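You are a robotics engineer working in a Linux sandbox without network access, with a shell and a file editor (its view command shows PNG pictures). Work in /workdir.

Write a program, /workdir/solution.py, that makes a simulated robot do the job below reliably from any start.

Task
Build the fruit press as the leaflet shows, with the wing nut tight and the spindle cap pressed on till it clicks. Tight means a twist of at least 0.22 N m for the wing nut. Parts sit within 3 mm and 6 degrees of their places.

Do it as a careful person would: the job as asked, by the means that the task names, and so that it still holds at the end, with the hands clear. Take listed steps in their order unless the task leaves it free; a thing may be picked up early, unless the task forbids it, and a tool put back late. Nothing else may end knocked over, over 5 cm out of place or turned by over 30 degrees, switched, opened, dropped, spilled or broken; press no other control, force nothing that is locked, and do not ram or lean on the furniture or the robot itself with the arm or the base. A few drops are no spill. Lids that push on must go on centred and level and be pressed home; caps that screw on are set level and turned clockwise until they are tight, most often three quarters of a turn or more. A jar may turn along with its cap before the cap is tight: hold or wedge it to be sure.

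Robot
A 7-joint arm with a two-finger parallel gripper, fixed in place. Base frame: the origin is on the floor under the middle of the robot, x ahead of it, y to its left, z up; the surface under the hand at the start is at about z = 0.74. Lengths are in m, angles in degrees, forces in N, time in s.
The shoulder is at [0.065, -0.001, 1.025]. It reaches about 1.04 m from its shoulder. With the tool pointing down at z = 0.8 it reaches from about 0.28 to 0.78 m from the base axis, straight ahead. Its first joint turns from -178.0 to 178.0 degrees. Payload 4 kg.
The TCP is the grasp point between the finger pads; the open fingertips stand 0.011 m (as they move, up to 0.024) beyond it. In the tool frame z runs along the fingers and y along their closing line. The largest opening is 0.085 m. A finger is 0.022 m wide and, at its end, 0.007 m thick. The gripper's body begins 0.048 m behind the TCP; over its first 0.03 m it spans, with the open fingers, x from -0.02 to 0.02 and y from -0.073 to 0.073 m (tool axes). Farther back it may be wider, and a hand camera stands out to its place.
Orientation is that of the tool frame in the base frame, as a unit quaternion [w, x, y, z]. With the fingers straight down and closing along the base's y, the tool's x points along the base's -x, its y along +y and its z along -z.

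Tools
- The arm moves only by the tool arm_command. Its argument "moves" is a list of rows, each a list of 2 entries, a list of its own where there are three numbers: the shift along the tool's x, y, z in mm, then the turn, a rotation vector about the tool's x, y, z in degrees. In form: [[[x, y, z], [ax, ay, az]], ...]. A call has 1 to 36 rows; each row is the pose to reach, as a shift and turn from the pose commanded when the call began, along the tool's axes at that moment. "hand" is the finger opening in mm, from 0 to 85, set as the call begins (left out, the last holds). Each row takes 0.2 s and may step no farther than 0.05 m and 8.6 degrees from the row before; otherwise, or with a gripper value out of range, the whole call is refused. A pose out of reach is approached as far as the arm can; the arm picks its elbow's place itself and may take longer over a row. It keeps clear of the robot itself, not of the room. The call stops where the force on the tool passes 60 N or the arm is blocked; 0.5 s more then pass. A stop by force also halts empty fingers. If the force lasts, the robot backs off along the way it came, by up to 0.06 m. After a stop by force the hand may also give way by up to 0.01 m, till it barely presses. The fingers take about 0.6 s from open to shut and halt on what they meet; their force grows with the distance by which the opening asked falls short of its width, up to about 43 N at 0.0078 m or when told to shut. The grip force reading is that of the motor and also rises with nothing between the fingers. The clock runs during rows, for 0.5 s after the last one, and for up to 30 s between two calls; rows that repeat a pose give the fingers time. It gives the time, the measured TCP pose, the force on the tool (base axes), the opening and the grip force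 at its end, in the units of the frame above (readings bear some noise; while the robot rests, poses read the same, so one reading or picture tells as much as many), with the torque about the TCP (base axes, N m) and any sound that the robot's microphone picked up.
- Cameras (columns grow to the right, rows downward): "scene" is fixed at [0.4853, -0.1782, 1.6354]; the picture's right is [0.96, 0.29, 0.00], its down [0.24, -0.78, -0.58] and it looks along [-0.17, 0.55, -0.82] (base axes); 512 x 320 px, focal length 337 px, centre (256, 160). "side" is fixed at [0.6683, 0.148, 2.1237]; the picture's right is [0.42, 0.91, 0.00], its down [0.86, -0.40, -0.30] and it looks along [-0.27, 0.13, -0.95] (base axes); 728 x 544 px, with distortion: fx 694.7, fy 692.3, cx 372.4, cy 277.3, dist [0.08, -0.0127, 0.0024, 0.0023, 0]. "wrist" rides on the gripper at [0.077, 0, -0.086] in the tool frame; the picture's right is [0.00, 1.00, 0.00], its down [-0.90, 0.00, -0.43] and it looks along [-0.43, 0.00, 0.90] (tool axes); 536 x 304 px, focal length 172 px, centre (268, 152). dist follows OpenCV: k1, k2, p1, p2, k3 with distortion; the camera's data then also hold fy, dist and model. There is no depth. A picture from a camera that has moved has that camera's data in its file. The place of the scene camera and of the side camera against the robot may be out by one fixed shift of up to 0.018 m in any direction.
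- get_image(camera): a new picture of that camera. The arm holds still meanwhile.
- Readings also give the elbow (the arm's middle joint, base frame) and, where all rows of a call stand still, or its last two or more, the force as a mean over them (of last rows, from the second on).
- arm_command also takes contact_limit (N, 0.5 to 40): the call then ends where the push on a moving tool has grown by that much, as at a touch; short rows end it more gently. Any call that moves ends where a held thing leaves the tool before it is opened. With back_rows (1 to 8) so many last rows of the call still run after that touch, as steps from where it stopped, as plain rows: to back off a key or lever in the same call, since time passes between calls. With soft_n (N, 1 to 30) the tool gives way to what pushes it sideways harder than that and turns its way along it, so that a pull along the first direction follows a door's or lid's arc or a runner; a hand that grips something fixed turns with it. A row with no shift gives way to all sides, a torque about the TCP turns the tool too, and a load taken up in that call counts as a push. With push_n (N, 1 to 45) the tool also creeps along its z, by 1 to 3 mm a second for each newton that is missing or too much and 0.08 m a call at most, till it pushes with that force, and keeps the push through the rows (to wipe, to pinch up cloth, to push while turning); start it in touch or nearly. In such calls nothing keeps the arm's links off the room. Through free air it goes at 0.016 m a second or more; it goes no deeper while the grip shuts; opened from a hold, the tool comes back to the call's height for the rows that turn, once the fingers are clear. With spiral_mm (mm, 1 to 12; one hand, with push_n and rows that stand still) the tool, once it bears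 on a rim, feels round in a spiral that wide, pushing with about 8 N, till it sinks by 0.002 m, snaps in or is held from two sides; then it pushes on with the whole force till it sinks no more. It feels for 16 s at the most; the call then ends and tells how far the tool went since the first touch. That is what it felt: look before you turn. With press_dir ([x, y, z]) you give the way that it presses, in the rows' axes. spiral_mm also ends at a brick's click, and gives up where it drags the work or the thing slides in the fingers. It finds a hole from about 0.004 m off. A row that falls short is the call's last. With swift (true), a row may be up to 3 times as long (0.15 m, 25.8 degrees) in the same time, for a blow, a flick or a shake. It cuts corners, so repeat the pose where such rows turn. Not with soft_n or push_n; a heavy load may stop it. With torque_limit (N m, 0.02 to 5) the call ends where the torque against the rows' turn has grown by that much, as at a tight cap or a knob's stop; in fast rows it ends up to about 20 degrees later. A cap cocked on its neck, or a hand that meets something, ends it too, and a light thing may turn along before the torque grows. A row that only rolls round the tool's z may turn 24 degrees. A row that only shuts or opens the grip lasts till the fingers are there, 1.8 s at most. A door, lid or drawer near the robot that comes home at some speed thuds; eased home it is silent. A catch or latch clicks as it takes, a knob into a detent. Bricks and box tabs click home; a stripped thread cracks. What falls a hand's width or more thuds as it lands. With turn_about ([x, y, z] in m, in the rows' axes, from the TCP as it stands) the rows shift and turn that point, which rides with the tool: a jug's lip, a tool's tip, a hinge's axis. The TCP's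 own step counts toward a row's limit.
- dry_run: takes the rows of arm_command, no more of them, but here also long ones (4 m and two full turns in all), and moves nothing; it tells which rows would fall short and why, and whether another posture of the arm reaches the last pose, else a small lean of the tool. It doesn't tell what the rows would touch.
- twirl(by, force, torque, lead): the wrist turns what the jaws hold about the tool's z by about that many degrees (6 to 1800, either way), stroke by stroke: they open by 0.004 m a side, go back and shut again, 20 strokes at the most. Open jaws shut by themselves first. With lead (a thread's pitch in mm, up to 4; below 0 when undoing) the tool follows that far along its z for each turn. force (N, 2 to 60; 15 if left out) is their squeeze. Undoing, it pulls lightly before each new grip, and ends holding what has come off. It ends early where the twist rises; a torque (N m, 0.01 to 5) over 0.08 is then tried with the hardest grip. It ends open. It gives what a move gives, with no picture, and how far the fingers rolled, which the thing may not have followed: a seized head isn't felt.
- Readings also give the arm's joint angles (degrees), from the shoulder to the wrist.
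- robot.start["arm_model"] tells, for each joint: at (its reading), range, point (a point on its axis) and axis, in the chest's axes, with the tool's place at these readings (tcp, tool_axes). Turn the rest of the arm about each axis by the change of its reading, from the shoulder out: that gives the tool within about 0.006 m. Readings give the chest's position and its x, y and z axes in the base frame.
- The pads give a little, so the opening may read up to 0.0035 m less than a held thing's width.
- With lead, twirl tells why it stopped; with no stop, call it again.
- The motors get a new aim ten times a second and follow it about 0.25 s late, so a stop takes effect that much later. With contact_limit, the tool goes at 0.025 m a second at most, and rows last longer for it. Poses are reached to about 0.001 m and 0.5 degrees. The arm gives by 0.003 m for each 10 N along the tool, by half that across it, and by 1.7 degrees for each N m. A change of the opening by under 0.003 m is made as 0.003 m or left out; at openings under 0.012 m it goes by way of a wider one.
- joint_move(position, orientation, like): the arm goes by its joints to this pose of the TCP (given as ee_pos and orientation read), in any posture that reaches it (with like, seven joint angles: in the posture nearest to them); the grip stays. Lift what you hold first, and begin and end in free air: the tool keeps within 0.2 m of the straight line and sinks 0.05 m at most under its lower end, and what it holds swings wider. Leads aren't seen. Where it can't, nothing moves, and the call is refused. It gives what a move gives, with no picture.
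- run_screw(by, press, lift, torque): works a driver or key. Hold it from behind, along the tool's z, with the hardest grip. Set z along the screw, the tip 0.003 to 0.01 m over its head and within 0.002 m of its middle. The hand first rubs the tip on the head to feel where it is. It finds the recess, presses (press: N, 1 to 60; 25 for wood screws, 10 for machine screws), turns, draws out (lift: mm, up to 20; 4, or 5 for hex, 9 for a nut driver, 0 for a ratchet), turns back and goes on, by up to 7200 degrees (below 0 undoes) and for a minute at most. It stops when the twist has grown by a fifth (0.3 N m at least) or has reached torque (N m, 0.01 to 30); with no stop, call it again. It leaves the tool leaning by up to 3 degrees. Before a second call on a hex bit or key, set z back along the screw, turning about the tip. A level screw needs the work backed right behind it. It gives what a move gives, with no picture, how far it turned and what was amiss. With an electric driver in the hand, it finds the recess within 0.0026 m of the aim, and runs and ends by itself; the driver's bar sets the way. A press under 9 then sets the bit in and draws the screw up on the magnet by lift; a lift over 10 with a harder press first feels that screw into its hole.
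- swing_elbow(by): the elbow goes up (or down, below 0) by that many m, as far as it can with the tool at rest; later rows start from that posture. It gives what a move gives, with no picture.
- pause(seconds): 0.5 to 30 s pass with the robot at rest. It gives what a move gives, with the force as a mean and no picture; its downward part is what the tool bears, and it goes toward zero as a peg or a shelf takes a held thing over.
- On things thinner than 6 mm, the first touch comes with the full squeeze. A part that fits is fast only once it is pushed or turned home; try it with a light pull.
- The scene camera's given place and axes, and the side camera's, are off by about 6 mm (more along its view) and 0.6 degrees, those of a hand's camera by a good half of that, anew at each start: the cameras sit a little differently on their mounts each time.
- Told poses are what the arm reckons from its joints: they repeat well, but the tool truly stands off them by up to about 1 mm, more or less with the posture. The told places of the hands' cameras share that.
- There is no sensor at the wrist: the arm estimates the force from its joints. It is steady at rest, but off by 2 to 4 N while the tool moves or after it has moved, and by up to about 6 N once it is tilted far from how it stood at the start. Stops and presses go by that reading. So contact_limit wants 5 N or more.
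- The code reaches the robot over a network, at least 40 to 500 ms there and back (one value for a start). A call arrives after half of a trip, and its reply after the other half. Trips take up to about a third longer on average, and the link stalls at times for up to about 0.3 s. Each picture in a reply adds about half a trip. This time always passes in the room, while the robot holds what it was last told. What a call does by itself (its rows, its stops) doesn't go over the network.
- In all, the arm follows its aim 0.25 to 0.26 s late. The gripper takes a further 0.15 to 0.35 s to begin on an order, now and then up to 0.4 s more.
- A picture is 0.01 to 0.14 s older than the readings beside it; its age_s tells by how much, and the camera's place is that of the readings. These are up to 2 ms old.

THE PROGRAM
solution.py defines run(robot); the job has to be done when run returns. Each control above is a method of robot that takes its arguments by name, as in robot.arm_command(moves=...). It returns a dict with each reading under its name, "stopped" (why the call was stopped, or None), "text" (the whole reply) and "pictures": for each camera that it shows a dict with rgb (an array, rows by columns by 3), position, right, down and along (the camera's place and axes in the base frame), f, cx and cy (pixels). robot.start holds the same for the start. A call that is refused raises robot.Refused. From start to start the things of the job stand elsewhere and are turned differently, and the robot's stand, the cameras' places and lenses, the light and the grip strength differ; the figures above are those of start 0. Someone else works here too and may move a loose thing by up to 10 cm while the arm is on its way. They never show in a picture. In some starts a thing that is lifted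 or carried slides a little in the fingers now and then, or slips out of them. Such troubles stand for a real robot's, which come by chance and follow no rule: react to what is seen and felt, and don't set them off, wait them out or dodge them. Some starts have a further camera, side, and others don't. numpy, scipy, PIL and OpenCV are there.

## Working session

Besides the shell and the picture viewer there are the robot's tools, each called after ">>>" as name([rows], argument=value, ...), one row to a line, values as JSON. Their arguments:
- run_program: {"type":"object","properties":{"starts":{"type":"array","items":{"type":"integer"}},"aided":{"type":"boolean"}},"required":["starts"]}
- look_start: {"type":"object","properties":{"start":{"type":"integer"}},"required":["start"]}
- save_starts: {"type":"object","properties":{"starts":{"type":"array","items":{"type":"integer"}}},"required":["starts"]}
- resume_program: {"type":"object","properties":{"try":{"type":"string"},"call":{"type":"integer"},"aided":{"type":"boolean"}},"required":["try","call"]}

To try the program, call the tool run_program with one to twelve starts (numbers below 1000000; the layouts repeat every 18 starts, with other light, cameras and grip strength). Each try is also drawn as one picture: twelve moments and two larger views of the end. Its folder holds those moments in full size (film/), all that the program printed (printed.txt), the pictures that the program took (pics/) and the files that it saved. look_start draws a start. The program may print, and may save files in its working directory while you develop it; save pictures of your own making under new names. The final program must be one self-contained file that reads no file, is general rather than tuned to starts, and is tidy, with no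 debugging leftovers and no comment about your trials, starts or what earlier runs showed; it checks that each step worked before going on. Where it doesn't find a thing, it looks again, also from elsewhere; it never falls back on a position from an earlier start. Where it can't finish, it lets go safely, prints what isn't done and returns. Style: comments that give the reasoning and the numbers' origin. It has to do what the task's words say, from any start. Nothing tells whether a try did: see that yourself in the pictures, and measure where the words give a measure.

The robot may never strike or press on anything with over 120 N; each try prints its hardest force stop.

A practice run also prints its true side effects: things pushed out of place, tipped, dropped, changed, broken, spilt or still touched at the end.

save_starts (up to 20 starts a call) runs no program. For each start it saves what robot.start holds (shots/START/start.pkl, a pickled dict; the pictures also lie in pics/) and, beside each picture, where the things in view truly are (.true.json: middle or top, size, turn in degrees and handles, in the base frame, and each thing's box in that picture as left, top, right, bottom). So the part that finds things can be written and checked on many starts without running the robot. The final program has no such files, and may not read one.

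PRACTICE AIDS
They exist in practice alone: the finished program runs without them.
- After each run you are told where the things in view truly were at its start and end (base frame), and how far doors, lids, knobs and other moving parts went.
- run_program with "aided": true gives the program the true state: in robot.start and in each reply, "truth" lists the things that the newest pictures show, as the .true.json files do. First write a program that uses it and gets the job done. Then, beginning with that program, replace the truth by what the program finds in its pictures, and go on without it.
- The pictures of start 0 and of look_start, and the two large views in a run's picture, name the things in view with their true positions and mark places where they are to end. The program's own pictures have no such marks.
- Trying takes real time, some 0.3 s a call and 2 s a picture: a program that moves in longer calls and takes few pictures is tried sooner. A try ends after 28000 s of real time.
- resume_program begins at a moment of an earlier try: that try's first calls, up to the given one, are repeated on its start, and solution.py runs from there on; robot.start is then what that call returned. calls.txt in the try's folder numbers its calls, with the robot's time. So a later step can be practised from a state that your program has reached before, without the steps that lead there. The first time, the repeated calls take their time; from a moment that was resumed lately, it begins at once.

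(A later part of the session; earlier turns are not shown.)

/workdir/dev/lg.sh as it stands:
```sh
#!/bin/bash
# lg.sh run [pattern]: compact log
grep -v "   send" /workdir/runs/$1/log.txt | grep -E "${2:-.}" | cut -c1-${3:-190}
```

>>> run_program(starts=[1,2,3,4,5,6,7,9,10,11,12,13], aided=true)

```text
start 1: the program ran to its end; ended at 784 s after 358 calls; force stops 0; side effects: none; picture: runs/023_start1/film.png
truly, at the start (base frame, m): press stand middle [0.37, 0.515, 0.847], turned -147.0 degrees; drain disc middle [0.387, 0.211, 0.752], turned 68.0 degrees; pressing plate middle [0.64, 0.152, 0.782], turned -100.0 degrees; basket hoop middle [0.051, 0.776, 0.748], turned 52.0 degrees; pressing block middle [0.562, 0.46, 0.75], turned 67.0 degrees; thrust collar middle [0.014, 0.631, 0.745], turned 130.0 degrees; oak stave middle [0.238, 0.71, 0.793], turned -44.0 degrees; oak stave middle [0.617, 0.389, 0.793], turned -45.0 degrees; oak stave middle [0.146, 0.615, 0.793], turned -44.0 degrees; oak stave middle [0.524, 0.296, 0.793], turned -45.0 degrees; oak stave middle [0.648, 0.421, 0.793], turned -45.0 degrees; oak stave middle [0.177, 0.647, 0.793], turned -44.0 degrees; oak stave middle [0.555, 0.327, 0.793], turned -45.0 degrees; oak stave middle [0.085, 0.552, 0.793], turned -44.0 degrees; oak stave middle [0.207, 0.678, 0.793], turned -44.0 degrees; oak stave middle [0.586, 0.358, 0.793], turned -45.0 degrees
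truly, at the end (base frame, m): press stand middle [0.398, 0.599, 0.847], turned -151.0 degrees; drain disc middle [0.405, 0.587, 0.794], turned 112.0 degrees; pressing plate middle [0.404, 0.587, 0.848], turned -41.0 degrees; basket hoop middle [0.404, 0.588, 0.872], turned 21.0 degrees; pressing block middle [0.405, 0.588, 0.901], turned 29.0 degrees; thrust collar middle [0.405, 0.588, 0.916], turned 85.0 degrees; oak stave middle [0.406, 0.646, 0.829], turned -1.0 degrees; oak stave middle [0.463, 0.586, 0.829], turned -91.0 degrees; oak stave middle [0.346, 0.589, 0.829], turned -91.0 degrees; oak stave middle [0.432, 0.537, 0.829], turned 28.0 degrees; oak stave middle [0.434, 0.637, 0.829], turned -31.0 degrees; oak stave middle [0.354, 0.618, 0.829], turned -121.0 degrees; oak stave middle [0.454, 0.558, 0.829], turned -120.0 degrees; oak stave middle [0.375, 0.538, 0.829], turned -31.0 degrees; oak stave middle [0.376, 0.638, 0.829], turned 28.0 degrees; oak stave middle [0.455, 0.616, 0.829], turned 119.0 degrees
The fruit press is built.
t 784

start 2: the program ran to its end; ended at 726 s after 357 calls; force stops 0; side effects: none; picture: runs/023_start2/film.png
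truly, at the start (base frame, m): press stand middle [0.435, 0.518, 0.847], turned -46.0 degrees; drain disc middle [0.259, 0.429, 0.752], turned 148.0 degrees; pressing plate middle [0.67, 0.153, 0.782], turned -28.0 degrees; basket hoop middle [0.08, 0.732, 0.748], turned 110.0 degrees; pressing block middle [0.598, 0.456, 0.75], turned -15.0 degrees; thrust collar middle [0.339, 0.637, 0.745], turned 16.0 degrees; oak stave middle [0.307, 0.718, 0.793], turned -45.0 degrees; oak stave middle [0.687, 0.358, 0.793], turned -46.0 degrees; oak stave middle [0.214, 0.624, 0.793], turned -45.0 degrees; oak stave middle [0.592, 0.266, 0.793], turned -46.0 degrees; oak stave middle [0.719, 0.388, 0.793], turned -46.0 degrees; oak stave middle [0.245, 0.656, 0.793], turned -45.0 degrees; oak stave middle [0.624, 0.296, 0.793], turned -46.0 degrees; oak stave middle [0.152, 0.562, 0.793], turned -45.0 degrees; oak stave middle [0.276, 0.687, 0.793], turned -45.0 degrees; oak stave middle [0.655, 0.327, 0.793], turned -46.0 degrees
truly, at the end (base frame, m): press stand middle [0.435, 0.518, 0.847], turned -46.0 degrees; pressing plate middle [0.445, 0.528, 0.848], turned 66.0 degrees; basket hoop middle [0.445, 0.527, 0.872], turned 79.0 degrees; pressing block middle [0.446, 0.527, 0.901], turned -46.0 degrees; thrust collar middle [0.444, 0.527, 0.916], turned 1.0 degrees; oak stave middle [0.403, 0.487, 0.829], turned -45.0 degrees; oak stave middle [0.487, 0.568, 0.829], turned -46.0 degrees; oak stave middle [0.404, 0.569, 0.829], turned -136.0 degrees; oak stave middle [0.485, 0.485, 0.829], turned -135.0 degrees; oak stave middle [0.429, 0.471, 0.829], turned -16.0 degrees; oak stave middle [0.431, 0.584, 0.829], turned 14.0 degrees; oak stave middle [0.501, 0.511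, 0.829], turned -107.0 degrees; oak stave middle [0.388, 0.513, 0.829], turned -75.0 degrees; oak stave middle [0.461, 0.583, 0.829], turned -16.0 degrees; oak stave middle [0.501, 0.541, 0.829], turned -76.0 degrees; oak stave middle [0.389, 0.543, 0.829], turned -107.0 degrees
The fruit press is built.
t 726

start 3: the program ran to its end; ended at 997 s after 432 calls; force stops 15, the hardest at 92 N; side effects: none; picture: runs/023_start3/film.png
truly, at the start (base frame, m): press stand middle [0.423, 0.511, 0.847], turned 21.0 degrees; drain disc middle [0.225, 0.388, 0.752], turned -50.0 degrees; pressing plate middle [0.731, 0.106, 0.782], turned 146.0 degrees; basket hoop middle [0.076, 0.741, 0.748], turned 87.0 degrees; pressing block middle [0.508, 0.357, 0.75], turned 43.0 degrees; thrust collar middle [0.382, 0.254, 0.745], turned -76.0 degrees; oak stave middle [0.256, 0.629, 0.793], turned -42.0 degrees; oak stave middle [0.617, 0.247, 0.793], turned -45.0 degrees; oak stave middle [0.168, 0.531, 0.793], turned -42.0 degrees; oak stave middle [0.524, 0.153, 0.793], turned -45.0 degrees; oak stave middle [0.648, 0.278, 0.793], turned -45.0 degrees; oak stave middle [0.197, 0.564, 0.793], turned -42.0 degrees; oak stave middle [0.555, 0.184, 0.793], turned -45.0 degrees; oak stave middle [0.108, 0.466, 0.793], turned -42.0 degrees; oak stave middle [0.227, 0.596, 0.793], turned -42.0 degrees; oak stave middle [0.586, 0.215, 0.793], turned -45.0 degrees
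truly, at the end (base frame, m): press stand middle [0.491, 0.401, 0.847], turned -47.0 degrees; drain disc middle [0.5, 0.41, 0.794], turned -142.0 degrees; pressing plate middle [0.5, 0.409, 0.848], turned 90.0 degrees; basket hoop middle [0.504, 0.405, 0.873], turned -24.0 degrees; pressing block middle [0.501, 0.409, 0.901], turned -48.0 degrees; thrust collar middle [0.501, 0.409, 0.916], turned 176.0 degrees; oak stave middle [0.557, 0.423, 0.829], turned -77.0 degrees; oak stave middle [0.556, 0.393, 0.829], turned -107.0 degrees; oak stave middle [0.488, 0.464, 0.83], turned -167.0 degrees; oak stave middle [0.459, 0.37, 0.83], turned -47.0 degrees; oak stave middle [0.541, 0.368, 0.829], turned -137.0 degrees; oak stave middle [0.516, 0.463, 0.83], turned -17.0 degrees; oak stave middle [0.484, 0.355, 0.83], turned 163.0 degrees; oak stave middle [0.447, 0.426, 0.83], turned -107.0 degrees; oak stave middle [0.543, 0.45, 0.829], turned -47.0 degrees; oak stave middle [0.514, 0.353, 0.829], turned -167.0 degrees
Stopped, as the nut is nowhere to be seen.  Not fitted: nut, cap
t 997

start 4: the program ran to its end; ended at 795 s after 367 calls; force stops 0; side effects: none; picture: runs/023_start4/film.png
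truly, at the start (base frame, m): press stand middle [0.476, 0.464, 0.847], turned 131.0 degrees; drain disc middle [0.394, 0.648, 0.752], turned -62.0 degrees; pressing plate middle [0.721, 0.285, 0.782], turned -121.0 degrees; basket hoop middle [0.135, 0.785, 0.748], turned -34.0 degrees; pressing block middle [0.58, 0.14, 0.75], turned -24.0 degrees; thrust collar middle [0.319, 0.559, 0.745], turned 9.0 degrees; oak stave middle [0.23, 0.658, 0.793], turned -46.0 degrees; oak stave middle [0.571, 0.314, 0.793], turned -43.0 degrees; oak stave middle [0.135, 0.566, 0.793], turned -46.0 degrees; oak stave middle [0.482, 0.217, 0.793], turned -43.0 degrees; oak stave middle [0.601, 0.346, 0.793], turned -43.0 degrees; oak stave middle [0.167, 0.597, 0.793], turned -46.0 degrees; oak stave middle [0.512, 0.249, 0.793], turned -43.0 degrees; oak stave middle [0.072, 0.504, 0.793], turned -46.0 degrees; oak stave middle [0.198, 0.627, 0.793], turned -46.0 degrees; oak stave middle [0.541, 0.282, 0.793], turned -43.0 degrees
truly, at the end (base frame, m): press stand middle [0.471, 0.451, 0.847], turned 141.0 degrees; drain disc middle [0.463, 0.441, 0.794], turned -85.0 degrees; pressing plate middle [0.463, 0.441, 0.848], turned -108.0 degrees; basket hoop middle [0.463, 0.441, 0.872], turned -75.0 degrees; pressing block middle [0.464, 0.44, 0.901], turned -38.0 degrees; thrust collar middle [0.464, 0.44, 0.916], turned -3.0 degrees; oak stave middle [0.471, 0.497, 0.829], turned -9.0 degrees; oak stave middle [0.499, 0.486, 0.829], turned -39.0 degrees; oak stave middle [0.405, 0.45, 0.829], turned -99.0 degrees; oak stave middle [0.484, 0.387, 0.829], turned 21.0 degrees; oak stave middle [0.517, 0.462, 0.829], turned -69.0 degrees; oak stave middle [0.418, 0.477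, 0.829], turned -128.0 degrees; oak stave middle [0.508, 0.405, 0.829], turned -129.0 degrees; oak stave middle [0.427, 0.396, 0.829], turned -38.0 degrees; oak stave middle [0.442, 0.495, 0.829], turned 21.0 degrees; oak stave middle [0.52, 0.432, 0.829], turned -98.0 degrees
The fruit press is built.
t 795

start 5: the program ran to its end; ended at 725 s after 337 calls; force stops 0; side effects: none; picture: runs/023_start5/film.png
truly, at the start (base frame, m): press stand middle [0.488, 0.532, 0.847], turned -129.0 degrees; drain disc middle [0.343, 0.409, 0.752], turned -19.0 degrees; pressing plate middle [0.807, 0.279, 0.782], turned -156.0 degrees; basket hoop middle [0.247, 0.84, 0.748], turned -118.0 degrees; pressing block middle [0.658, 0.126, 0.75], turned -110.0 degrees; thrust collar middle [0.105, 0.545, 0.745], turned -8.0 degrees; oak stave middle [0.363, 0.689, 0.793], turned -45.0 degrees; oak stave middle [0.672, 0.36, 0.793], turned -40.0 degrees; oak stave middle [0.269, 0.596, 0.793], turned -45.0 degrees; oak stave middle [0.587, 0.259, 0.793], turned -40.0 degrees; oak stave middle [0.701, 0.394, 0.793], turned -40.0 degrees; oak stave middle [0.3, 0.627, 0.793], turned -45.0 degrees; oak stave middle [0.616, 0.293, 0.793], turned -40.0 degrees; oak stave middle [0.206, 0.534, 0.793], turned -45.0 degrees; oak stave middle [0.331, 0.658, 0.793], turned -45.0 degrees; oak stave middle [0.644, 0.326, 0.793], turned -40.0 degrees
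truly, at the end (base frame, m): press stand middle [0.488, 0.532, 0.847], turned -129.0 degrees; drain disc middle [0.498, 0.525, 0.794], turned -30.0 degrees; pressing plate middle [0.498, 0.524, 0.848], turned -150.0 degrees; basket hoop middle [0.498, 0.524, 0.872], turned -158.0 degrees; pressing block middle [0.498, 0.524, 0.901], turned 51.0 degrees; thrust collar middle [0.499, 0.524, 0.916], turned -47.0 degrees; oak stave middle [0.534, 0.569, 0.829], turned -38.0 degrees; oak stave middle [0.555, 0.516, 0.829], turned -99.0 degrees; oak stave middle [0.507, 0.581, 0.829], turned 171.0 degrees; oak stave middle [0.489, 0.467, 0.829], turned -9.0 degrees; oak stave middle [0.552, 0.545, 0.829], turned -68.0 degrees; oak stave middle [0.452, 0.56, 0.829], turned 51.0 degrees; oak stave middle [0.519, 0.47, 0.829], turned 22.0 degrees; oak stave middle [0.444, 0.503, 0.829], turned -68.0 degrees; oak stave middle [0.476, 0.578, 0.829], turned 21.0 degrees; oak stave middle [0.543, 0.488, 0.829], turned -129.0 degrees
The fruit press is built.
t 725

start 6: the program ran to its end; ended at 781 s after 403 calls; force stops 0; side effects: none; picture: runs/023_start6/film.png
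truly, at the start (base frame, m): press stand middle [0.329, 0.562, 0.847], turned -122.0 degrees; drain disc middle [0.147, 0.473, 0.752], turned -73.0 degrees; pressing plate middle [0.717, 0.301, 0.782], turned 105.0 degrees; basket hoop middle [0.052, 0.759, 0.748], turned 79.0 degrees; pressing block middle [0.489, 0.422, 0.75], turned -123.0 degrees; thrust collar middle [0.36, 0.21, 0.745], turned -136.0 degrees; oak stave middle [0.216, 0.702, 0.793], turned -43.0 degrees; oak stave middle [0.582, 0.344, 0.793], turned -57.0 degrees; oak stave middle [0.126, 0.605, 0.793], turned -43.0 degrees; oak stave middle [0.471, 0.272, 0.793], turned -57.0 degrees; oak stave middle [0.619, 0.368, 0.793], turned -57.0 degrees; oak stave middle [0.156, 0.637, 0.793], turned -43.0 degrees; oak stave middle [0.508, 0.296, 0.793], turned -57.0 degrees; oak stave middle [0.066, 0.54, 0.793], turned -43.0 degrees; oak stave middle [0.186, 0.669, 0.793], turned -43.0 degrees; oak stave middle [0.545, 0.32, 0.793], turned -57.0 degrees
truly, at the end (base frame, m): press stand middle [0.325, 0.566, 0.847], turned -126.0 degrees; drain disc middle [0.336, 0.559, 0.794], turned -75.0 degrees; pressing plate middle [0.336, 0.559, 0.848], turned 115.0 degrees; basket hoop middle [0.338, 0.561, 0.873], turned 42.0 degrees; pressing block middle [0.336, 0.559, 0.901], turned -126.0 degrees; thrust collar middle [0.336, 0.559, 0.916], turned -115.0 degrees; oak stave middle [0.369, 0.605, 0.83], turned 144.0 degrees; oak stave middle [0.395, 0.552, 0.83], turned -96.0 degrees; oak stave middle [0.289, 0.593, 0.829], turned -126.0 degrees; oak stave middle [0.33, 0.501, 0.829], turned -6.0 degrees; oak stave middle [0.389, 0.582, 0.829], turned -66.0 degrees; oak stave middle [0.312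, 0.612, 0.829], turned 24.0 degrees; oak stave middle [0.36, 0.506, 0.829], turned -157.0 degrees; oak stave middle [0.283, 0.536, 0.83], turned -66.0 degrees; oak stave middle [0.342, 0.616, 0.829], turned -6.0 degrees; oak stave middle [0.383, 0.525, 0.829], turned -126.0 degrees
The fruit press is built.
t 781

start 7: the program ran to its end; ended at 661 s after 331 calls; force stops 0; side effects: none; picture: runs/023_start7/film.png
truly, at the start (base frame, m): press stand middle [0.428, 0.474, 0.847], turned -44.0 degrees; drain disc middle [0.194, 0.414, 0.752], turned -41.0 degrees; pressing plate middle [0.652, 0.115, 0.782], turned 3.0 degrees; basket hoop middle [0.104, 0.764, 0.748], turned -158.0 degrees; pressing block middle [0.731, 0.309, 0.75], turned 172.0 degrees; thrust collar middle [0.31, 0.341, 0.745], turned 88.0 degrees; oak stave middle [0.335, 0.745, 0.793], turned -28.0 degrees; oak stave middle [0.613, 0.367, 0.793], turned -34.0 degrees; oak stave middle [0.273, 0.628, 0.793], turned -28.0 degrees; oak stave middle [0.539, 0.258, 0.793], turned -34.0 degrees; oak stave middle [0.638, 0.404, 0.793], turned -34.0 degrees; oak stave middle [0.294, 0.667, 0.793], turned -28.0 degrees; oak stave middle [0.564, 0.294, 0.793], turned -34.0 degrees; oak stave middle [0.232, 0.551, 0.793], turned -28.0 degrees; oak stave middle [0.315, 0.706, 0.793], turned -28.0 degrees; oak stave middle [0.588, 0.331, 0.793], turned -34.0 degrees
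truly, at the end (base frame, m): press stand middle [0.428, 0.474, 0.847], turned -44.0 degrees; drain disc middle [0.437, 0.483, 0.794], turned -51.0 degrees; pressing plate middle [0.438, 0.483, 0.848], turned 70.0 degrees; basket hoop middle [0.438, 0.484, 0.872], turned -157.0 degrees; pressing block middle [0.438, 0.483, 0.901], turned 136.0 degrees; thrust collar middle [0.438, 0.483, 0.916], turned 45.0 degrees; oak stave middle [0.395, 0.524, 0.829], turned -135.0 degrees; oak stave middle [0.478, 0.526, 0.829], turned -44.0 degrees; oak stave middle [0.451, 0.54, 0.829], turned -14.0 degrees; oak stave middle [0.454, 0.428, 0.829], turned 16.0 degrees; oak stave middle [0.493, 0.5, 0.829], turned 106.0 degrees; oak stave middle [0.397, 0.442, 0.829], turned -44.0 degrees; oak stave middle [0.479, 0.443, 0.829], turned -133.0 degrees; oak stave middle [0.382, 0.468, 0.829], turned -74.0 degrees; oak stave middle [0.421, 0.539, 0.829], turned -164.0 degrees; oak stave middle [0.494, 0.469, 0.829], turned -103.0 degrees
The fruit press is built.
t 661

start 9: the program ran to its end; ended at 668 s after 326 calls; force stops 0; side effects: none; picture: runs/023_start9/film.png
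truly, at the start (base frame, m): press stand middle [0.45, 0.441, 0.847], turned -38.0 degrees; drain disc middle [0.144, 0.413, 0.752], turned -47.0 degrees; pressing plate middle [0.617, 0.074, 0.782], turned 69.0 degrees; basket hoop middle [0.038, 0.655, 0.748], turned 37.0 degrees; pressing block middle [0.483, 0.265, 0.75], turned 44.0 degrees; thrust collar middle [0.327, 0.605, 0.745], turned -33.0 degrees; oak stave middle [0.292, 0.708, 0.793], turned -38.0 degrees; oak stave middle [0.592, 0.259, 0.793], turned -48.0 degrees; oak stave middle [0.211, 0.603, 0.793], turned -38.0 degrees; oak stave middle [0.494, 0.171, 0.793], turned -48.0 degrees; oak stave middle [0.625, 0.289, 0.793], turned -48.0 degrees; oak stave middle [0.238, 0.638, 0.793], turned -38.0 degrees; oak stave middle [0.527, 0.2, 0.793], turned -48.0 degrees; oak stave middle [0.157, 0.533, 0.793], turned -38.0 degrees; oak stave middle [0.265, 0.673, 0.793], turned -38.0 degrees; oak stave middle [0.559, 0.23, 0.793], turned -48.0 degrees
truly, at the end (base frame, m): press stand middle [0.45, 0.441, 0.847], turned -38.0 degrees; drain disc middle [0.459, 0.452, 0.794], turned -122.0 degrees; pressing plate middle [0.459, 0.452, 0.848], turned 135.0 degrees; basket hoop middle [0.457, 0.452, 0.872], turned -16.0 degrees; pressing block middle [0.457, 0.452, 0.901], turned 142.0 degrees; thrust collar middle [0.458, 0.452, 0.916], turned -41.0 degrees; oak stave middle [0.436, 0.505, 0.829], turned -158.0 degrees; oak stave middle [0.516, 0.444, 0.829], turned -98.0 degrees; oak stave middle [0.466, 0.509, 0.829], turned -8.0 degrees; oak stave middle [0.45, 0.394, 0.829], turned -7.0 degrees; oak stave middle [0.512, 0.474, 0.829], turned -68.0 degrees; oak stave middle [0.494, 0.498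, 0.829], turned -38.0 degrees; oak stave middle [0.48, 0.398, 0.829], turned 22.0 degrees; oak stave middle [0.401, 0.46, 0.829], turned -98.0 degrees; oak stave middle [0.404, 0.43, 0.829], turned -69.0 degrees; oak stave middle [0.504, 0.416, 0.829], turned -128.0 degrees
The fruit press is built.
t 668

start 10: the program ran to its end; ended at 681 s after 369 calls; force stops 0; side effects: none; picture: runs/023_start10/film.png
truly, at the start (base frame, m): press stand middle [0.424, 0.436, 0.847], turned -50.0 degrees; drain disc middle [0.2, 0.372, 0.752], turned -39.0 degrees; pressing plate middle [0.654, 0.054, 0.782], turned -43.0 degrees; basket hoop middle [0.067, 0.655, 0.748], turned -88.0 degrees; pressing block middle [0.731, 0.301, 0.75], turned 9.0 degrees; thrust collar middle [0.374, 0.144, 0.745], turned 33.0 degrees; oak stave middle [0.33, 0.66, 0.793], turned -46.0 degrees; oak stave middle [0.538, 0.318, 0.793], turned -43.0 degrees; oak stave middle [0.235, 0.568, 0.793], turned -46.0 degrees; oak stave middle [0.448, 0.222, 0.793], turned -43.0 degrees; oak stave middle [0.569, 0.35, 0.793], turned -43.0 degrees; oak stave middle [0.266, 0.599, 0.793], turned -46.0 degrees; oak stave middle [0.478, 0.254, 0.793], turned -43.0 degrees; oak stave middle [0.171, 0.507, 0.793], turned -46.0 degrees; oak stave middle [0.298, 0.629, 0.793], turned -46.0 degrees; oak stave middle [0.508, 0.286, 0.793], turned -43.0 degrees
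truly, at the end (base frame, m): press stand middle [0.419, 0.43, 0.847], turned -56.0 degrees; drain disc middle [0.43, 0.438, 0.794], turned -17.0 degrees; pressing plate middle [0.43, 0.437, 0.848], turned 13.0 degrees; basket hoop middle [0.429, 0.44, 0.873], turned -142.0 degrees; pressing block middle [0.43, 0.438, 0.901], turned -55.0 degrees; thrust collar middle [0.43, 0.438, 0.916], turned 57.0 degrees; oak stave middle [0.426, 0.496, 0.83], turned -176.0 degrees; oak stave middle [0.482, 0.412, 0.83], turned -116.0 degrees; oak stave middle [0.397, 0.485, 0.829], turned 34.0 degrees; oak stave middle [0.405, 0.386, 0.83], turned -26.0 degrees; oak stave middle [0.488, 0.441, 0.829], turned -85.0 degrees; oak stave middle [0.478, 0.47, 0.829], turned -56.0 degrees; oak stave middle [0.434, 0.381, 0.83], turned 4.0 degrees; oak stave middle [0.372, 0.433, 0.829], turned -86.0 degrees; oak stave middle [0.455, 0.489, 0.829], turned -26.0 degrees; oak stave middle [0.462, 0.39, 0.83], turned -146.0 degrees
The fruit press is built.
t 681

start 11: the program ran to its end; ended at 656 s after 323 calls; force stops 0; side effects: none; picture: runs/023_start11/film.png
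truly, at the start (base frame, m): press stand middle [0.358, 0.601, 0.847], turned 55.0 degrees; drain disc middle [0.202, 0.447, 0.752], turned -38.0 degrees; pressing plate middle [0.73, 0.249, 0.782], turned -144.0 degrees; basket hoop middle [-0.041, 0.731, 0.748], turned -126.0 degrees; pressing block middle [0.431, 0.367, 0.75], turned -50.0 degrees; thrust collar middle [0.08, 0.477, 0.745], turned -149.0 degrees; oak stave middle [0.257, 0.784, 0.793], turned -38.0 degrees; oak stave middle [0.575, 0.372, 0.793], turned -42.0 degrees; oak stave middle [0.176, 0.68, 0.793], turned -38.0 degrees; oak stave middle [0.486, 0.275, 0.793], turned -42.0 degrees; oak stave middle [0.604, 0.405, 0.793], turned -42.0 degrees; oak stave middle [0.203, 0.715, 0.793], turned -38.0 degrees; oak stave middle [0.516, 0.307, 0.793], turned -42.0 degrees; oak stave middle [0.121, 0.611, 0.793], turned -38.0 degrees; oak stave middle [0.23, 0.749, 0.793], turned -38.0 degrees; oak stave middle [0.545, 0.34, 0.793], turned -42.0 degrees
truly, at the end (base frame, m): press stand middle [0.357, 0.601, 0.847], turned 55.0 degrees; drain disc middle [0.346, 0.609, 0.794], turned -58.0 degrees; pressing plate middle [0.346, 0.609, 0.848], turned -103.0 degrees; basket hoop middle [0.347, 0.609, 0.872], turned -146.0 degrees; pressing block middle [0.346, 0.608, 0.901], turned -125.0 degrees; thrust collar middle [0.346, 0.609, 0.916], turned -170.0 degrees; oak stave middle [0.314, 0.561, 0.829], turned -35.0 degrees; oak stave middle [0.38, 0.656, 0.829], turned -35.0 degrees; oak stave middle [0.321, 0.661, 0.829], turned 25.0 degrees; oak stave middle [0.372, 0.556, 0.829], turned 26.0 degrees; oak stave middle [0.399, 0.633, 0.829], turned -65.0 degrees; oak stave middle [0.351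, 0.666, 0.829], turned -5.0 degrees; oak stave middle [0.394, 0.575, 0.829], turned -125.0 degrees; oak stave middle [0.294, 0.584, 0.829], turned -64.0 degrees; oak stave middle [0.299, 0.641, 0.829], turned -125.0 degrees; oak stave middle [0.404, 0.604, 0.829], turned -95.0 degrees
The fruit press is built.
t 656

start 12: the program ran to its end; ended at 585 s after 304 calls; force stops 0; side effects: none; picture: runs/023_start12/film.png
truly, at the start (base frame, m): press stand middle [0.326, 0.555, 0.847], turned 27.0 degrees; drain disc middle [0.146, 0.433, 0.752], turned -54.0 degrees; pressing plate middle [0.593, 0.205, 0.782], turned 137.0 degrees; basket hoop middle [0.056, 0.746, 0.748], turned -64.0 degrees; pressing block middle [0.58, 0.45, 0.75], turned -6.0 degrees; thrust collar middle [-0.002, 0.48, 0.745], turned -25.0 degrees; oak stave middle [0.201, 0.682, 0.793], turned -45.0 degrees; oak stave middle [0.49, 0.336, 0.793], turned -58.0 degrees; oak stave middle [0.108, 0.589, 0.793], turned -45.0 degrees; oak stave middle [0.378, 0.267, 0.793], turned -58.0 degrees; oak stave middle [0.528, 0.359, 0.793], turned -58.0 degrees; oak stave middle [0.139, 0.62, 0.793], turned -45.0 degrees; oak stave middle [0.415, 0.29, 0.793], turned -58.0 degrees; oak stave middle [0.046, 0.527, 0.793], turned -45.0 degrees; oak stave middle [0.17, 0.651, 0.793], turned -45.0 degrees; oak stave middle [0.453, 0.313, 0.793], turned -58.0 degrees
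truly, at the end (base frame, m): press stand middle [0.293, 0.548, 0.847], turned 17.0 degrees; drain disc middle [0.289, 0.559, 0.794], turned -82.0 degrees; pressing plate middle [0.288, 0.56, 0.848], turned 153.0 degrees; basket hoop middle [0.289, 0.561, 0.873], turned -90.0 degrees; pressing block middle [0.288, 0.56, 0.901], turned 19.0 degrees; thrust collar middle [0.289, 0.561, 0.916], turned -65.0 degrees; oak stave middle [0.328, 0.603, 0.829], turned -43.0 degrees; oak stave middle [0.345, 0.547, 0.829], turned -103.0 degrees; oak stave middle [0.247, 0.6, 0.829], turned -133.0 degrees; oak stave middle [0.276, 0.504, 0.829], turned -13.0 degrees; oak stave middle [0.345, 0.577, 0.829], turned -73.0 degrees; oak stave middle [0.272, 0.615, 0.829], turned 17.0 degrees; oak stave middle [0.306, 0.504, 0.829], turned -163.0 degrees; oak stave middle [0.235, 0.543, 0.83], turned -73.0 degrees; oak stave middle [0.302, 0.617, 0.829], turned -13.0 degrees; oak stave middle [0.331, 0.52, 0.829], turned -133.0 degrees
Stopped, as the arm ran into something.  Not fitted: nut, cap
t 585

start 13: the program ran to its end; ended at 765 s after 368 calls; force stops 0; side effects: none; picture: runs/023_start13/film.png
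truly, at the start (base frame, m): press stand middle [0.453, 0.459, 0.847], turned -55.0 degrees; drain disc middle [0.261, 0.359, 0.752], turned -42.0 degrees; pressing plate middle [0.711, 0.109, 0.782], turned 129.0 degrees; basket hoop middle [0.131, 0.679, 0.748], turned -62.0 degrees; pressing block middle [0.556, 0.269, 0.75], turned -116.0 degrees; thrust collar middle [0.449, 0.249, 0.745], turned -121.0 degrees; oak stave middle [0.338, 0.583, 0.793], turned -49.0 degrees; oak stave middle [0.706, 0.281, 0.793], turned -43.0 degrees; oak stave middle [0.238, 0.497, 0.793], turned -49.0 degrees; oak stave middle [0.616, 0.184, 0.793], turned -43.0 degrees; oak stave middle [0.736, 0.313, 0.793], turned -43.0 degrees; oak stave middle [0.272, 0.526, 0.793], turned -49.0 degrees; oak stave middle [0.646, 0.216, 0.793], turned -43.0 degrees; oak stave middle [0.172, 0.439, 0.793], turned -49.0 degrees; oak stave middle [0.305, 0.555, 0.793], turned -49.0 degrees; oak stave middle [0.676, 0.248, 0.793], turned -43.0 degrees
truly, at the end (base frame, m): press stand middle [0.451, 0.463, 0.847], turned -58.0 degrees; drain disc middle [0.463, 0.47, 0.794], turned -55.0 degrees; pressing plate middle [0.462, 0.47, 0.848], turned 161.0 degrees; basket hoop middle [0.461, 0.473, 0.873], turned -106.0 degrees; pressing block middle [0.462, 0.47, 0.901], turned -57.0 degrees; thrust collar middle [0.462, 0.47, 0.916], turned -101.0 degrees; oak stave middle [0.489, 0.521, 0.829], turned -28.0 degrees; oak stave middle [0.435, 0.419, 0.829], turned -28.0 degrees; oak stave middle [0.412, 0.497, 0.83], turned -118.0 degrees; oak stave middle [0.493, 0.422, 0.83], turned 32.0 degrees; oak stave middle [0.52, 0.472, 0.829], turned 92.0 degrees; oak stave middle [0.432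, 0.519, 0.83], turned 32.0 degrees; oak stave middle [0.513, 0.444, 0.83], turned -118.0 degrees; oak stave middle [0.413, 0.439, 0.829], turned -59.0 degrees; oak stave middle [0.46, 0.528, 0.829], turned 2.0 degrees; oak stave middle [0.511, 0.501, 0.829], turned -58.0 degrees
The fruit press is built.
t 765
```

```bash
cd /workdir; for k in 1 2 3 4 5 6 7 9 10 11 12 13; do echo "== $k"; dev/lg.sh 023_start$k "TROUBLE|FOUND|UNSEATED|WAYOUT|-> (bench|rack)" 150 | head -12; done
```

```text
== 1
== 2
210 402.8 TROUBLE Missed the plate is not where it should be
226 436.9 FIND plate FOUND [0.6986 0.0904 0.7825] 0 (None, ([0.699, 0.09, 0.782], -31.0, 0, [0.74, 0.825]))
== 3
296 614.8 TROUBLE Missed the wing nut could not be gripped again
312 657.3 FIND nut FOUND [0.4185 0.5234 0.9359] 0 (None, None)
318 679.7 TROUBLE Missed the arm ran into something
319 684.7 TROUBLE Missed the arm ran into something
320 687.4 TROUBLE Missed the arm ran into something
321 690.2 TROUBLE Missed the arm ran into something
322 692.9 TROUBLE Missed the arm ran into something
323 695.4 TROUBLE Missed the arm ran into something
324 697.8 TROUBLE Missed the arm ran into something
325 700.3 TROUBLE Missed the arm ran into something
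326 702.7 TROUBLE Missed the arm ran into something
327 705.1 TROUBLE Missed the arm ran into something
== 4
223 487.0 TROUBLE Missed the collar could not be gripped
225 490.6 TROUBLE Missed the collar is not where it should be
242 530.8 FIND collar FOUND [0.2688 0.485  0.745 ] 0 (None, ([0.269, 0.485, 0.745], 4.0, 0, [0.74, 0.75]))
339 741.3 TROUBLE Missed the stand is not where it should be
349 757.0 FIND stand FOUND [0.4718 0.4512 0.8625] 0 (None, ([0.471, 0.451, 0.847], 141.0, 0, [0.74, 0.955]))
== 5
== 6
 20  62.2 TROUBLE Missed the disc is not where it should be
 36 101.0 FIND disc FOUND [0.1946 0.4317 0.752 ] 0 (None, ([0.194, 0.432, 0.752], -72.0, 0, [0.74, 0.764]))
317 663.9 UNSEATED nut ([0.4, -0.8, 2.9], [-0.0, 0.0, 39.8])
329 680.4 UNSEATED nut ([-0.0, -0.7, 3.2], [-0.0, 0.0, 30.4])
382 745.4 TROUBLE Missed the cap does not go home
== 7
== 9
== 10
232 445.9 PLAN nut cost 2.0 pitch 20 w 7 slant 20 [0.323 0.326 0.753] -> bench [0.58  0.155 0.74 ] tilt 0 6.1s
== 11
== 12
279 544.0 TROUBLE Missed the wing nut could not be gripped again
280 545.7 TROUBLE Missed the arm ran into something
281 547.4 TROUBLE Missed the arm ran into something
282 549.2 TROUBLE Missed the arm ran into something
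283 550.9 TROUBLE Missed the arm ran into something
284 552.7 TROUBLE Missed the arm ran into something
285 554.2 TROUBLE Missed the arm ran into something
286 555.8 TROUBLE Missed the arm ran into something
287 557.3 TROUBLE Missed the arm ran into something
288 558.8 TROUBLE Missed the arm ran into something
289 560.3 TROUBLE Missed the arm ran into something
290 561.9 TROUBLE Missed the arm ran into something
== 13
235 481.0 PLAN nut cost 0.6 pitch 0 w 58 slant 0 [0.539 0.339 0.753] -> bench [0.499 0.254 0.74 ] tilt 0 6.1s
329 677.8 TROUBLE Missed the nut is not where it should be
345 716.4 FIND nut FOUND [0.4622 0.4704 0.934 ] 0 ('stand', None)
```

```bash
cd /workdir; grep -A60 "PLAN nut" runs/023_start12/log.txt | cut -c1-250 | sed 's/d0\.[0-9]* j6.*j3 [-0-9]*//' | head -64
```

```text
235 449.8 PLAN nut cost 1.1 pitch 0 w 24 slant 0 [0.266 0.382 0.753] -> stand [0.32  0.567 0.931] tilt 0 0.1s
236 453.9    send 14 0.048  [0.2665, 0.3819, 0.8084] err [0.1, -0.0, 0.3] 0.3 F [-0.7, 0.7, -0.2] Tz -0.06 gap 0.048  
237 453.9  follow nut True share (0.59, 0.7) ([0.4, 0.9, 0.0], [0.0, 0.0, -0.7]) [0.2657 0.3813 0.7534] 
238 456.6    send 10 None {'contact_limit': 9} [0.2652, 0.3814, 0.7662] err [-0.5, 0.1, -0.2] 0.3 F [-0.1, 0.8, 1.5] Tz -0.01 gap 0.048  
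239 458.5    send 1 0  [0.2653, 0.3815, 0.7665] err [-0.4, 0.2, 0.1] 0.4 F [-0.2, 0.7, 1.5] Tz -0.03 gap 0.0259  
240 459.5    send 2 None  [0.2655, 0.3813, 0.7909] err [-0.2, 0.0, 0.5] 0.4 F [1.4, 0.6, 0.0] Tz -0.1 gap 0.0259  
241 463.1    send 13 None  [0.3197, 0.5664, 0.9918] err [-0.1, -0.8, 0.4] 0.3 F [-1.5, 2.1, -1.5] Tz -0.06 gap 0.0259  
242 463.1  held nut 0.48 ([-0.1, -0.0, 0.6], [-0.0, 0.2, -0.1]) [0.32   0.5663 0.9794] 0.4 
242 463.1  follow stand True share 0.56 ([0.1, 0.1, -0.0], [0.0, 0.0, 0.1]) [0.3202 0.5672 0.8474] ([0.326, 0.555, 0.847], 27.0, 0, [0.74, 0.955])
243 466.0    send 9 None {'contact_limit': 9} [0.3202, 0.5671, 0.9578] err [0.3, -0.1, 4.0] 0.1 F [-0.8, -0.7, 5.8] Tz 0.0 gap 0.0259  
243 466.0  lowered nut short 1.0
244 466.8    send 1 None  [0.3201, 0.5673, 0.9578] err [-0.1, 0.1, 1.0] 0.2 F [-0.8, -0.5, 2.4] Tz -0.06 gap 0.0259  
245 470.2    send 9 None {'torque_limit': 0.3} [0.3212, 0.5667, 0.9572] err [1.0, -0.5, 1.3] 0.6 F [2.2, 0.3, 1.5] Tz -0.08 gap 0.0259  
246 472.4    send 1 0.07  [0.321, 0.5667, 0.9571] err [0.8, -0.5, 1.2] 0.6 F [-0.1, 0.6, -0.9] Tz -0.13 gap 0.0703  
247 475.5    send 8 None  [0.3202, 0.5676, 0.9555] err [-0.8, 0.9, -1.6] 0.7 F [0.8, -0.1, -1.0] Tz -0.05 gap 0.0703  
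248 476.3    send 1 None  [0.3195, 0.5681, 0.9567] err [-0.7, 0.9, -0.4] 0.5 F [0.8, -0.6, -1.2] Tz -0.03 gap 0.0703  
249 477.9    send 1 0  [0.32, 0.5676, 0.9564] err [-0.2, 0.4, -0.7] 0.5 F [-0.1, -1.9, -0.6] Tz 0.06 gap 0.0259  
250 481.0    send 9 None {'torque_limit': 0.3} [0.3215, 0.5667, 0.9556] err [1.3, -0.5, -0.6] 0.2 F [2.4, -2.5, -0.4] Tz 0.03 gap 0.0259  
251 483.0    send 1 0.07  [0.3212, 0.5669, 0.9557] err [1.0, -0.3, -0.5] 0.4 F [0.1, 0.7, -0.3] Tz -0.02 gap 0.0703  
252 486.1    send 8 None  [0.3202, 0.5671, 0.9549] err [-1.0, 0.2, -0.8] 0.8 F [0.4, 0.6, -0.8] Tz -0.1 gap 0.0703  
253 486.9    send 1 None  [0.3187, 0.5676, 0.955] err [-1.5, 0.4, -0.7] 0.5 F [0.0, 1.1, -0.9] Tz -0.08 gap 0.0703  
254 488.9    send 1 0  [0.3188, 0.5678, 0.9555] err [-1.4, 0.6, -0.2] 0.6 F [0.1, 1.5, -1.0] Tz 0.05 gap 0.0259  
255 492.0    send 9 None {'torque_limit': 0.3} [0.3224, 0.5662, 0.9545] err [2.2, -1.0, -0.3] 0.3 F [2.0, -6.5, -1.1] Tz 0.01 gap 0.0259  
256 494.0    send 1 0.07  [0.3221, 0.5666, 0.9546] err [1.9, -0.6, -0.2] 0.3 F [-0.6, -0.7, -0.9] Tz 0.02 gap 0.0703  
257 497.3    send 8 None  [0.3188, 0.5675, 0.9542] err [-3.3, 0.9, -0.4] 1.0 F [0.8, 0.9, 0.2] Tz -0.02 gap 0.0703  
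258 498.1    send 1 None  [0.3166, 0.5684, 0.9549] err [-3.6, 1.2, 0.3] 0.7 F [1.2, 1.1, 0.4] Tz -0.04 gap 0.0703  
259 499.8    send 1 0  [0.3165, 0.5687, 0.9546] err [-3.7, 1.5, 0.0] 0.9 F [-0.4, 0.5, -0.1] Tz -0.01 gap 0.0259  
260 502.9    send 9 None {'torque_limit': 0.3} [0.3237, 0.5656, 0.954] err [3.5, -1.6, 0.3] 0.4 F [9.7, -4.3, -0.1] Tz -0.07 gap 0.0259  
261 504.9    send 1 0.07  [0.3238, 0.566, 0.9539] err [3.6, -1.2, 0.2] 0.5 F [2.6, 0.1, -0.3] Tz -0.17 gap 0.0703  
262 508.2    send 8 None  [0.3176, 0.5691, 0.954] err [-6.2, 3.1, 0.1] 1.2 F [-2.0, 1.9, 1.3] Tz 0.0 gap 0.0703  
263 508.9    send 1 None  [0.3134, 0.5699, 0.9533] err [-6.8, 2.7, -0.6] 1.0 F [-2.0, 1.6, 1.3] Tz 0.02 gap 0.0703  
264 510.3    send 1 0  [0.3136, 0.5699, 0.9536] err [-6.6, 2.7, -0.3] 1.3 F [-2.1, 2.5, 1.3] Tz -0.04 gap 0.0259  
265 514.0    send 9 None {'torque_limit': 0.3} [0.3204, 0.567, 0.9534] err [0.2, -0.2, 0.4] 0.3 F [8.4, -3.5, 0.9] Tz -0.18 gap 0.0259  
266 516.5    send 1 0.07  [0.3241, 0.5668, 0.9527] err [3.9, -0.4, -0.3] 0.2 F [0.8, 0.0, 0.6] Tz -0.18 gap 0.0701  
267 519.7    send 8 None  [0.3136, 0.5697, 0.9529] err [-10.5, 2.9, 0.2] 1.2 F [0.0, 1.5, 0.7] Tz -0.14 gap 0.0701  
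268 520.5    send 1 None  [0.3092, 0.57, 0.9525] err [-11.0, 2.8, -0.2] 1.2 F [0.3, 1.1, -0.7] Tz -0.05 gap 0.0701  
269 522.0    send 1 0  [0.3097, 0.5719, 0.9529] err [-10.5, 4.7, 0.2] 1.4 F [1.5, 4.5, -0.2] Tz 0.08 gap 0.0259  
270 525.1    send 9 None {'torque_limit': 0.3} [0.316, 0.5692, 0.9529] err [-4.2, 2.0, 1.1] 0.7 F [9.3, -0.1, 1.0] Tz -0.08 gap 0.0257  
271 527.4    send 1 0.07  [0.316, 0.5692, 0.9534] err [-4.2, 2.0, 1.6] 0.8 F [0.8, 0.3, -0.1] Tz -0.05 gap 0.0701  
272 530.6    send 8 None  [0.3091, 0.5706, 0.951] err [-6.9, 1.4, -2.4] 1.1 F [-0.6, 1.1, -0.9] Tz -0.13 gap 0.0701  
273 531.4    send 1 None  [0.3135, 0.5689, 0.9519] err [-6.7, 1.7, -1.5] 1.1 F [-0.2, 2.1, 0.8] Tz -0.08 gap 0.0701  
274 533.0    send 1 0  [0.3144, 0.5713, 0.952] err [-5.8, 4.1, -1.4] 0.8 F [2.1, 9.0, 0.2] Tz 0.05 gap 0.0257  
275 536.1    send 9 None {'torque_limit': 0.3} [0.3106, 0.5724, 0.9513] err [-9.6, 5.2, -1.2] 1.1 F [-1.9, 9.0, 1.1] Tz -0.04 gap 0.0257  
276 538.3    send 1 0.07  [0.3109, 0.5721, 0.9513] err [-9.3, 4.9, -1.2] 1.1 F [0.2, 1.4, 0.5] Tz -0.01 gap 0.0701  
277 541.4    send 8 None  [0.3133, 0.5684, 0.9505] err [2.4, -3.7, -0.8] 1.1 F [0.1, 0.8, -0.4] Tz -0.03 gap 0.0701  
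278 542.2    send 1 None  [0.323, 0.5635, 0.9505] err [2.8, -3.7, -0.8] 0.9 F [0.2, 1.3, -1.0] Tz -0.15 gap 0.0701  
279 544.0    send 1 0  [0.329, 0.5641, 0.9525] err [8.8, -3.1, 1.2] 1.3 F [8.4, 5.5, 0.6] Tz -0.27 gap 0.0079  
279 544.0 TROUBLE Missed the wing nut could not be gripped again
279 544.0 FIND nut ... [0.3205 0.567  0.9454] 0 
280 545.7    send 3 None  [0.3232, 0.5606, 0.9524] err [3.0, -6.6, -47.6] 3.3 F [2.1, -5.8, -6.9] Tz 0.04 gap 0.0084  ['stops so far: 1', 'stopped in row 3: the arm was blocked; the commanded pose is']
280 545.7 TROUBLE Missed the arm ran into something
280 545.7 FIND nut ... [0.3205 0.567  0.9454] 0 
281 547.4    send 3 None  [0.3195, 0.5602, 0.9527] err [-3.7, -0.4, -47.3] 2.4 F [-0.9, -3.0, -6.8] Tz 0.01 gap 0.0089  ['stops so far: 2', 'stopped in row 3: the arm was blocked; the commanded pose is']
281 547.4 TROUBLE Missed the arm ran into something
281 547.4 FIND nut ... [0.3205 0.567  0.9454] 0 
282 549.2    send 3 None  [0.318, 0.5605, 0.9534] err [-1.5, 0.3, -46.6] 2.5 F [0.7, -1.7, -6.9] Tz -0.15 gap 0.0096  ['stops so far: 3', 'stopped in row 3: the arm was blocked; the commanded pose is']
282 549.2 TROUBLE Missed the arm ran into something
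282 549.2 FIND nut ... [0.3205 0.567  0.9454] 0 
283 550.9    send 3 None  [0.3168, 0.5605, 0.9543] err [-1.2, 0.0, -45.7] 3.1 F [0.0, -2.7, -7.0] Tz 0.11 gap 0.0101  ['stops so far: 4', 'stopped in row 3: the arm was blocked; the commanded pose is']
283 550.9 TROUBLE Missed the arm ran into something
283 550.9 FIND nut ... [0.3205 0.567  0.9454] 0 
```

```bash
cd /workdir; grep -A8 "def regrip" dev/src_019/p7*; for r in 019_start0 020_start2 023_start7 023_start6; do echo == $r; grep -A75 "PLAN nut" runs/$r/log.txt | grep -E "torque_limit|send 8" | awk '{print $0}' | sed -E 's/.*send ([0-9]+).*(\[0\.[0-9]+, 0\.[0-9]+, 0\.[0-9]+\]) err (\[[^]]*\]).* F (\[[^]]*\]).*/\1 \3/' | tr '\n' ' '; echo; done; dev/lg.sh 023_start1 "follow stand" 150 | head -30 | cut -c1-150 | sed -n '1,3p;28,30p'
```

```text
        def regrip():
            arm.set_fingers(0.07)
            arm.rest()
            back = upright(-180)
            turn(-180, 23)
            arm.line(back)
            arm.set_fingers(0)

        arm.line(upright(0, 0.001))
== 019_start0

== 020_start2

== 023_start7
8 [-0.4, 0.2, 3.7] 8 [0.2, -0.3, -0.5] 9 [-1.1, 0.7, 0.1] 8 [0.3, -0.7, 0.5] 9 [-1.2, 0.7, -0.2] 8 [1.2, -0.4, -0.8] 9 [-1.2, 0.8, -0.7] 8 [0.2, -0.5, -0.2] 9 [-1.3, 1.2, -0.3] 8 [-0.7, 0.3, 0.4] 9 [-1.1, 1.0, 0.3] 8 [0.2, -0.3, -0.2] 9 [-1.1, 1.3, 0.1] 8 [0.4, -0.1, -0.3] 9 [-0.9, 1.3, -0.0] 8 [-0.1, 0.0, 0.4] 9 [-0.8, 1.2, 0.3] 8 [0.0, -0.3, -0.8] 9 [-1.0, 1.2, -0.7] 8 [-0.7, 0.3, -1.0] 9 [-0.9, 0.9, -0.4] 8 [0.0, 0.3, -0.2] 9 [-0.4, 0.4, -0.4] 
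== 023_start6
9 [-0.1, -0.7, 0.8] 8 [1.0, 1.6, -1.1] 9 [0.1, -1.1, -0.8] 8 [0.9, 2.3, -0.4] 9 [1.5, -0.9, -0.1] 8 [0.3, 3.4, -0.3] 9 [1.9, -1.9, 0.5] 8 [-0.3, 6.4, -0.9] 9 [1.8, 0.0, 2.2] 8 [-2.3, 6.1, -2.2] 9 [0.5, 0.2, 0.5] 8 [-2.7, 5.5, -2.1] 9 [-1.2, -0.2, 0.3] 8 [-3.1, 10.2, -1.0] 9 [-0.8, 3.5, 4.2] 8 [-2.6, 6.0, -4.3] 9 [-1.1, -0.6, -2.2] 8 [0.3, 9.4, -0.6] 9 [0.2, 1.6, 2.2] 8 [2.1, 12.4, 0.5] 9 [3.0, 4.3, 3.9] 8 [-0.3, 12.6, -2.4] 9 [0.8, 4.6, 2.1] 8 [-2.1, 12.6, -2.0] 23 [-2.3, 11.3, -1.0] 9 [-1.1, 0.5, 1.6] 9 [-1.1, -0.1, 1.2] 
 36 119.4  follow stand True share 0.65 ([-0.3, -0.5, 0.0], [-0.0, -0.0, -0.0]) [0.4045 0.5881 0.8476] ([0.398, 0.599, 0.847], -151.0, 0, [0.74, 0.955
 42 137.4  follow stand True share 0.75 ([0.2, 0.4, -0.0], [0.0, 0.0, 0.1]) [0.4046 0.5877 0.8476] ([0.398, 0.599, 0.847], -151.0, 0, [0.74, 0.955])
 49 157.0  follow stand True share 0.69 ([0.6, -0.0, -0.0], [0.0, 0.0, 0.1]) [0.4041 0.5874 0.8476] ([0.398, 0.599, 0.847], -151.0, 0, [0.74, 0.955])
164 362.2  follow stand True share 0.75 ([-0.3, 0.2, 0.0], [0.0, 0.0, 0.0]) [0.4047 0.5882 0.8476] ([0.398, 0.599, 0.847], -151.0, 0, [0.74, 0.955])
167 366.2  follow stand True share 0.75 ([0.4, -0.4, -0.0], [-0.0, -0.0, -0.1]) [0.4041 0.5883 0.8476] ([0.398, 0.599, 0.847], -151.0, 0, [0.74, 0.955
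170 369.8  follow stand True share 0.75 ([-0.4, 0.3, 0.0], [0.0, 0.0, 0.0]) [0.4046 0.5882 0.8476] ([0.398, 0.599, 0.847], -151.0, 0, [0.74, 0.955])
```

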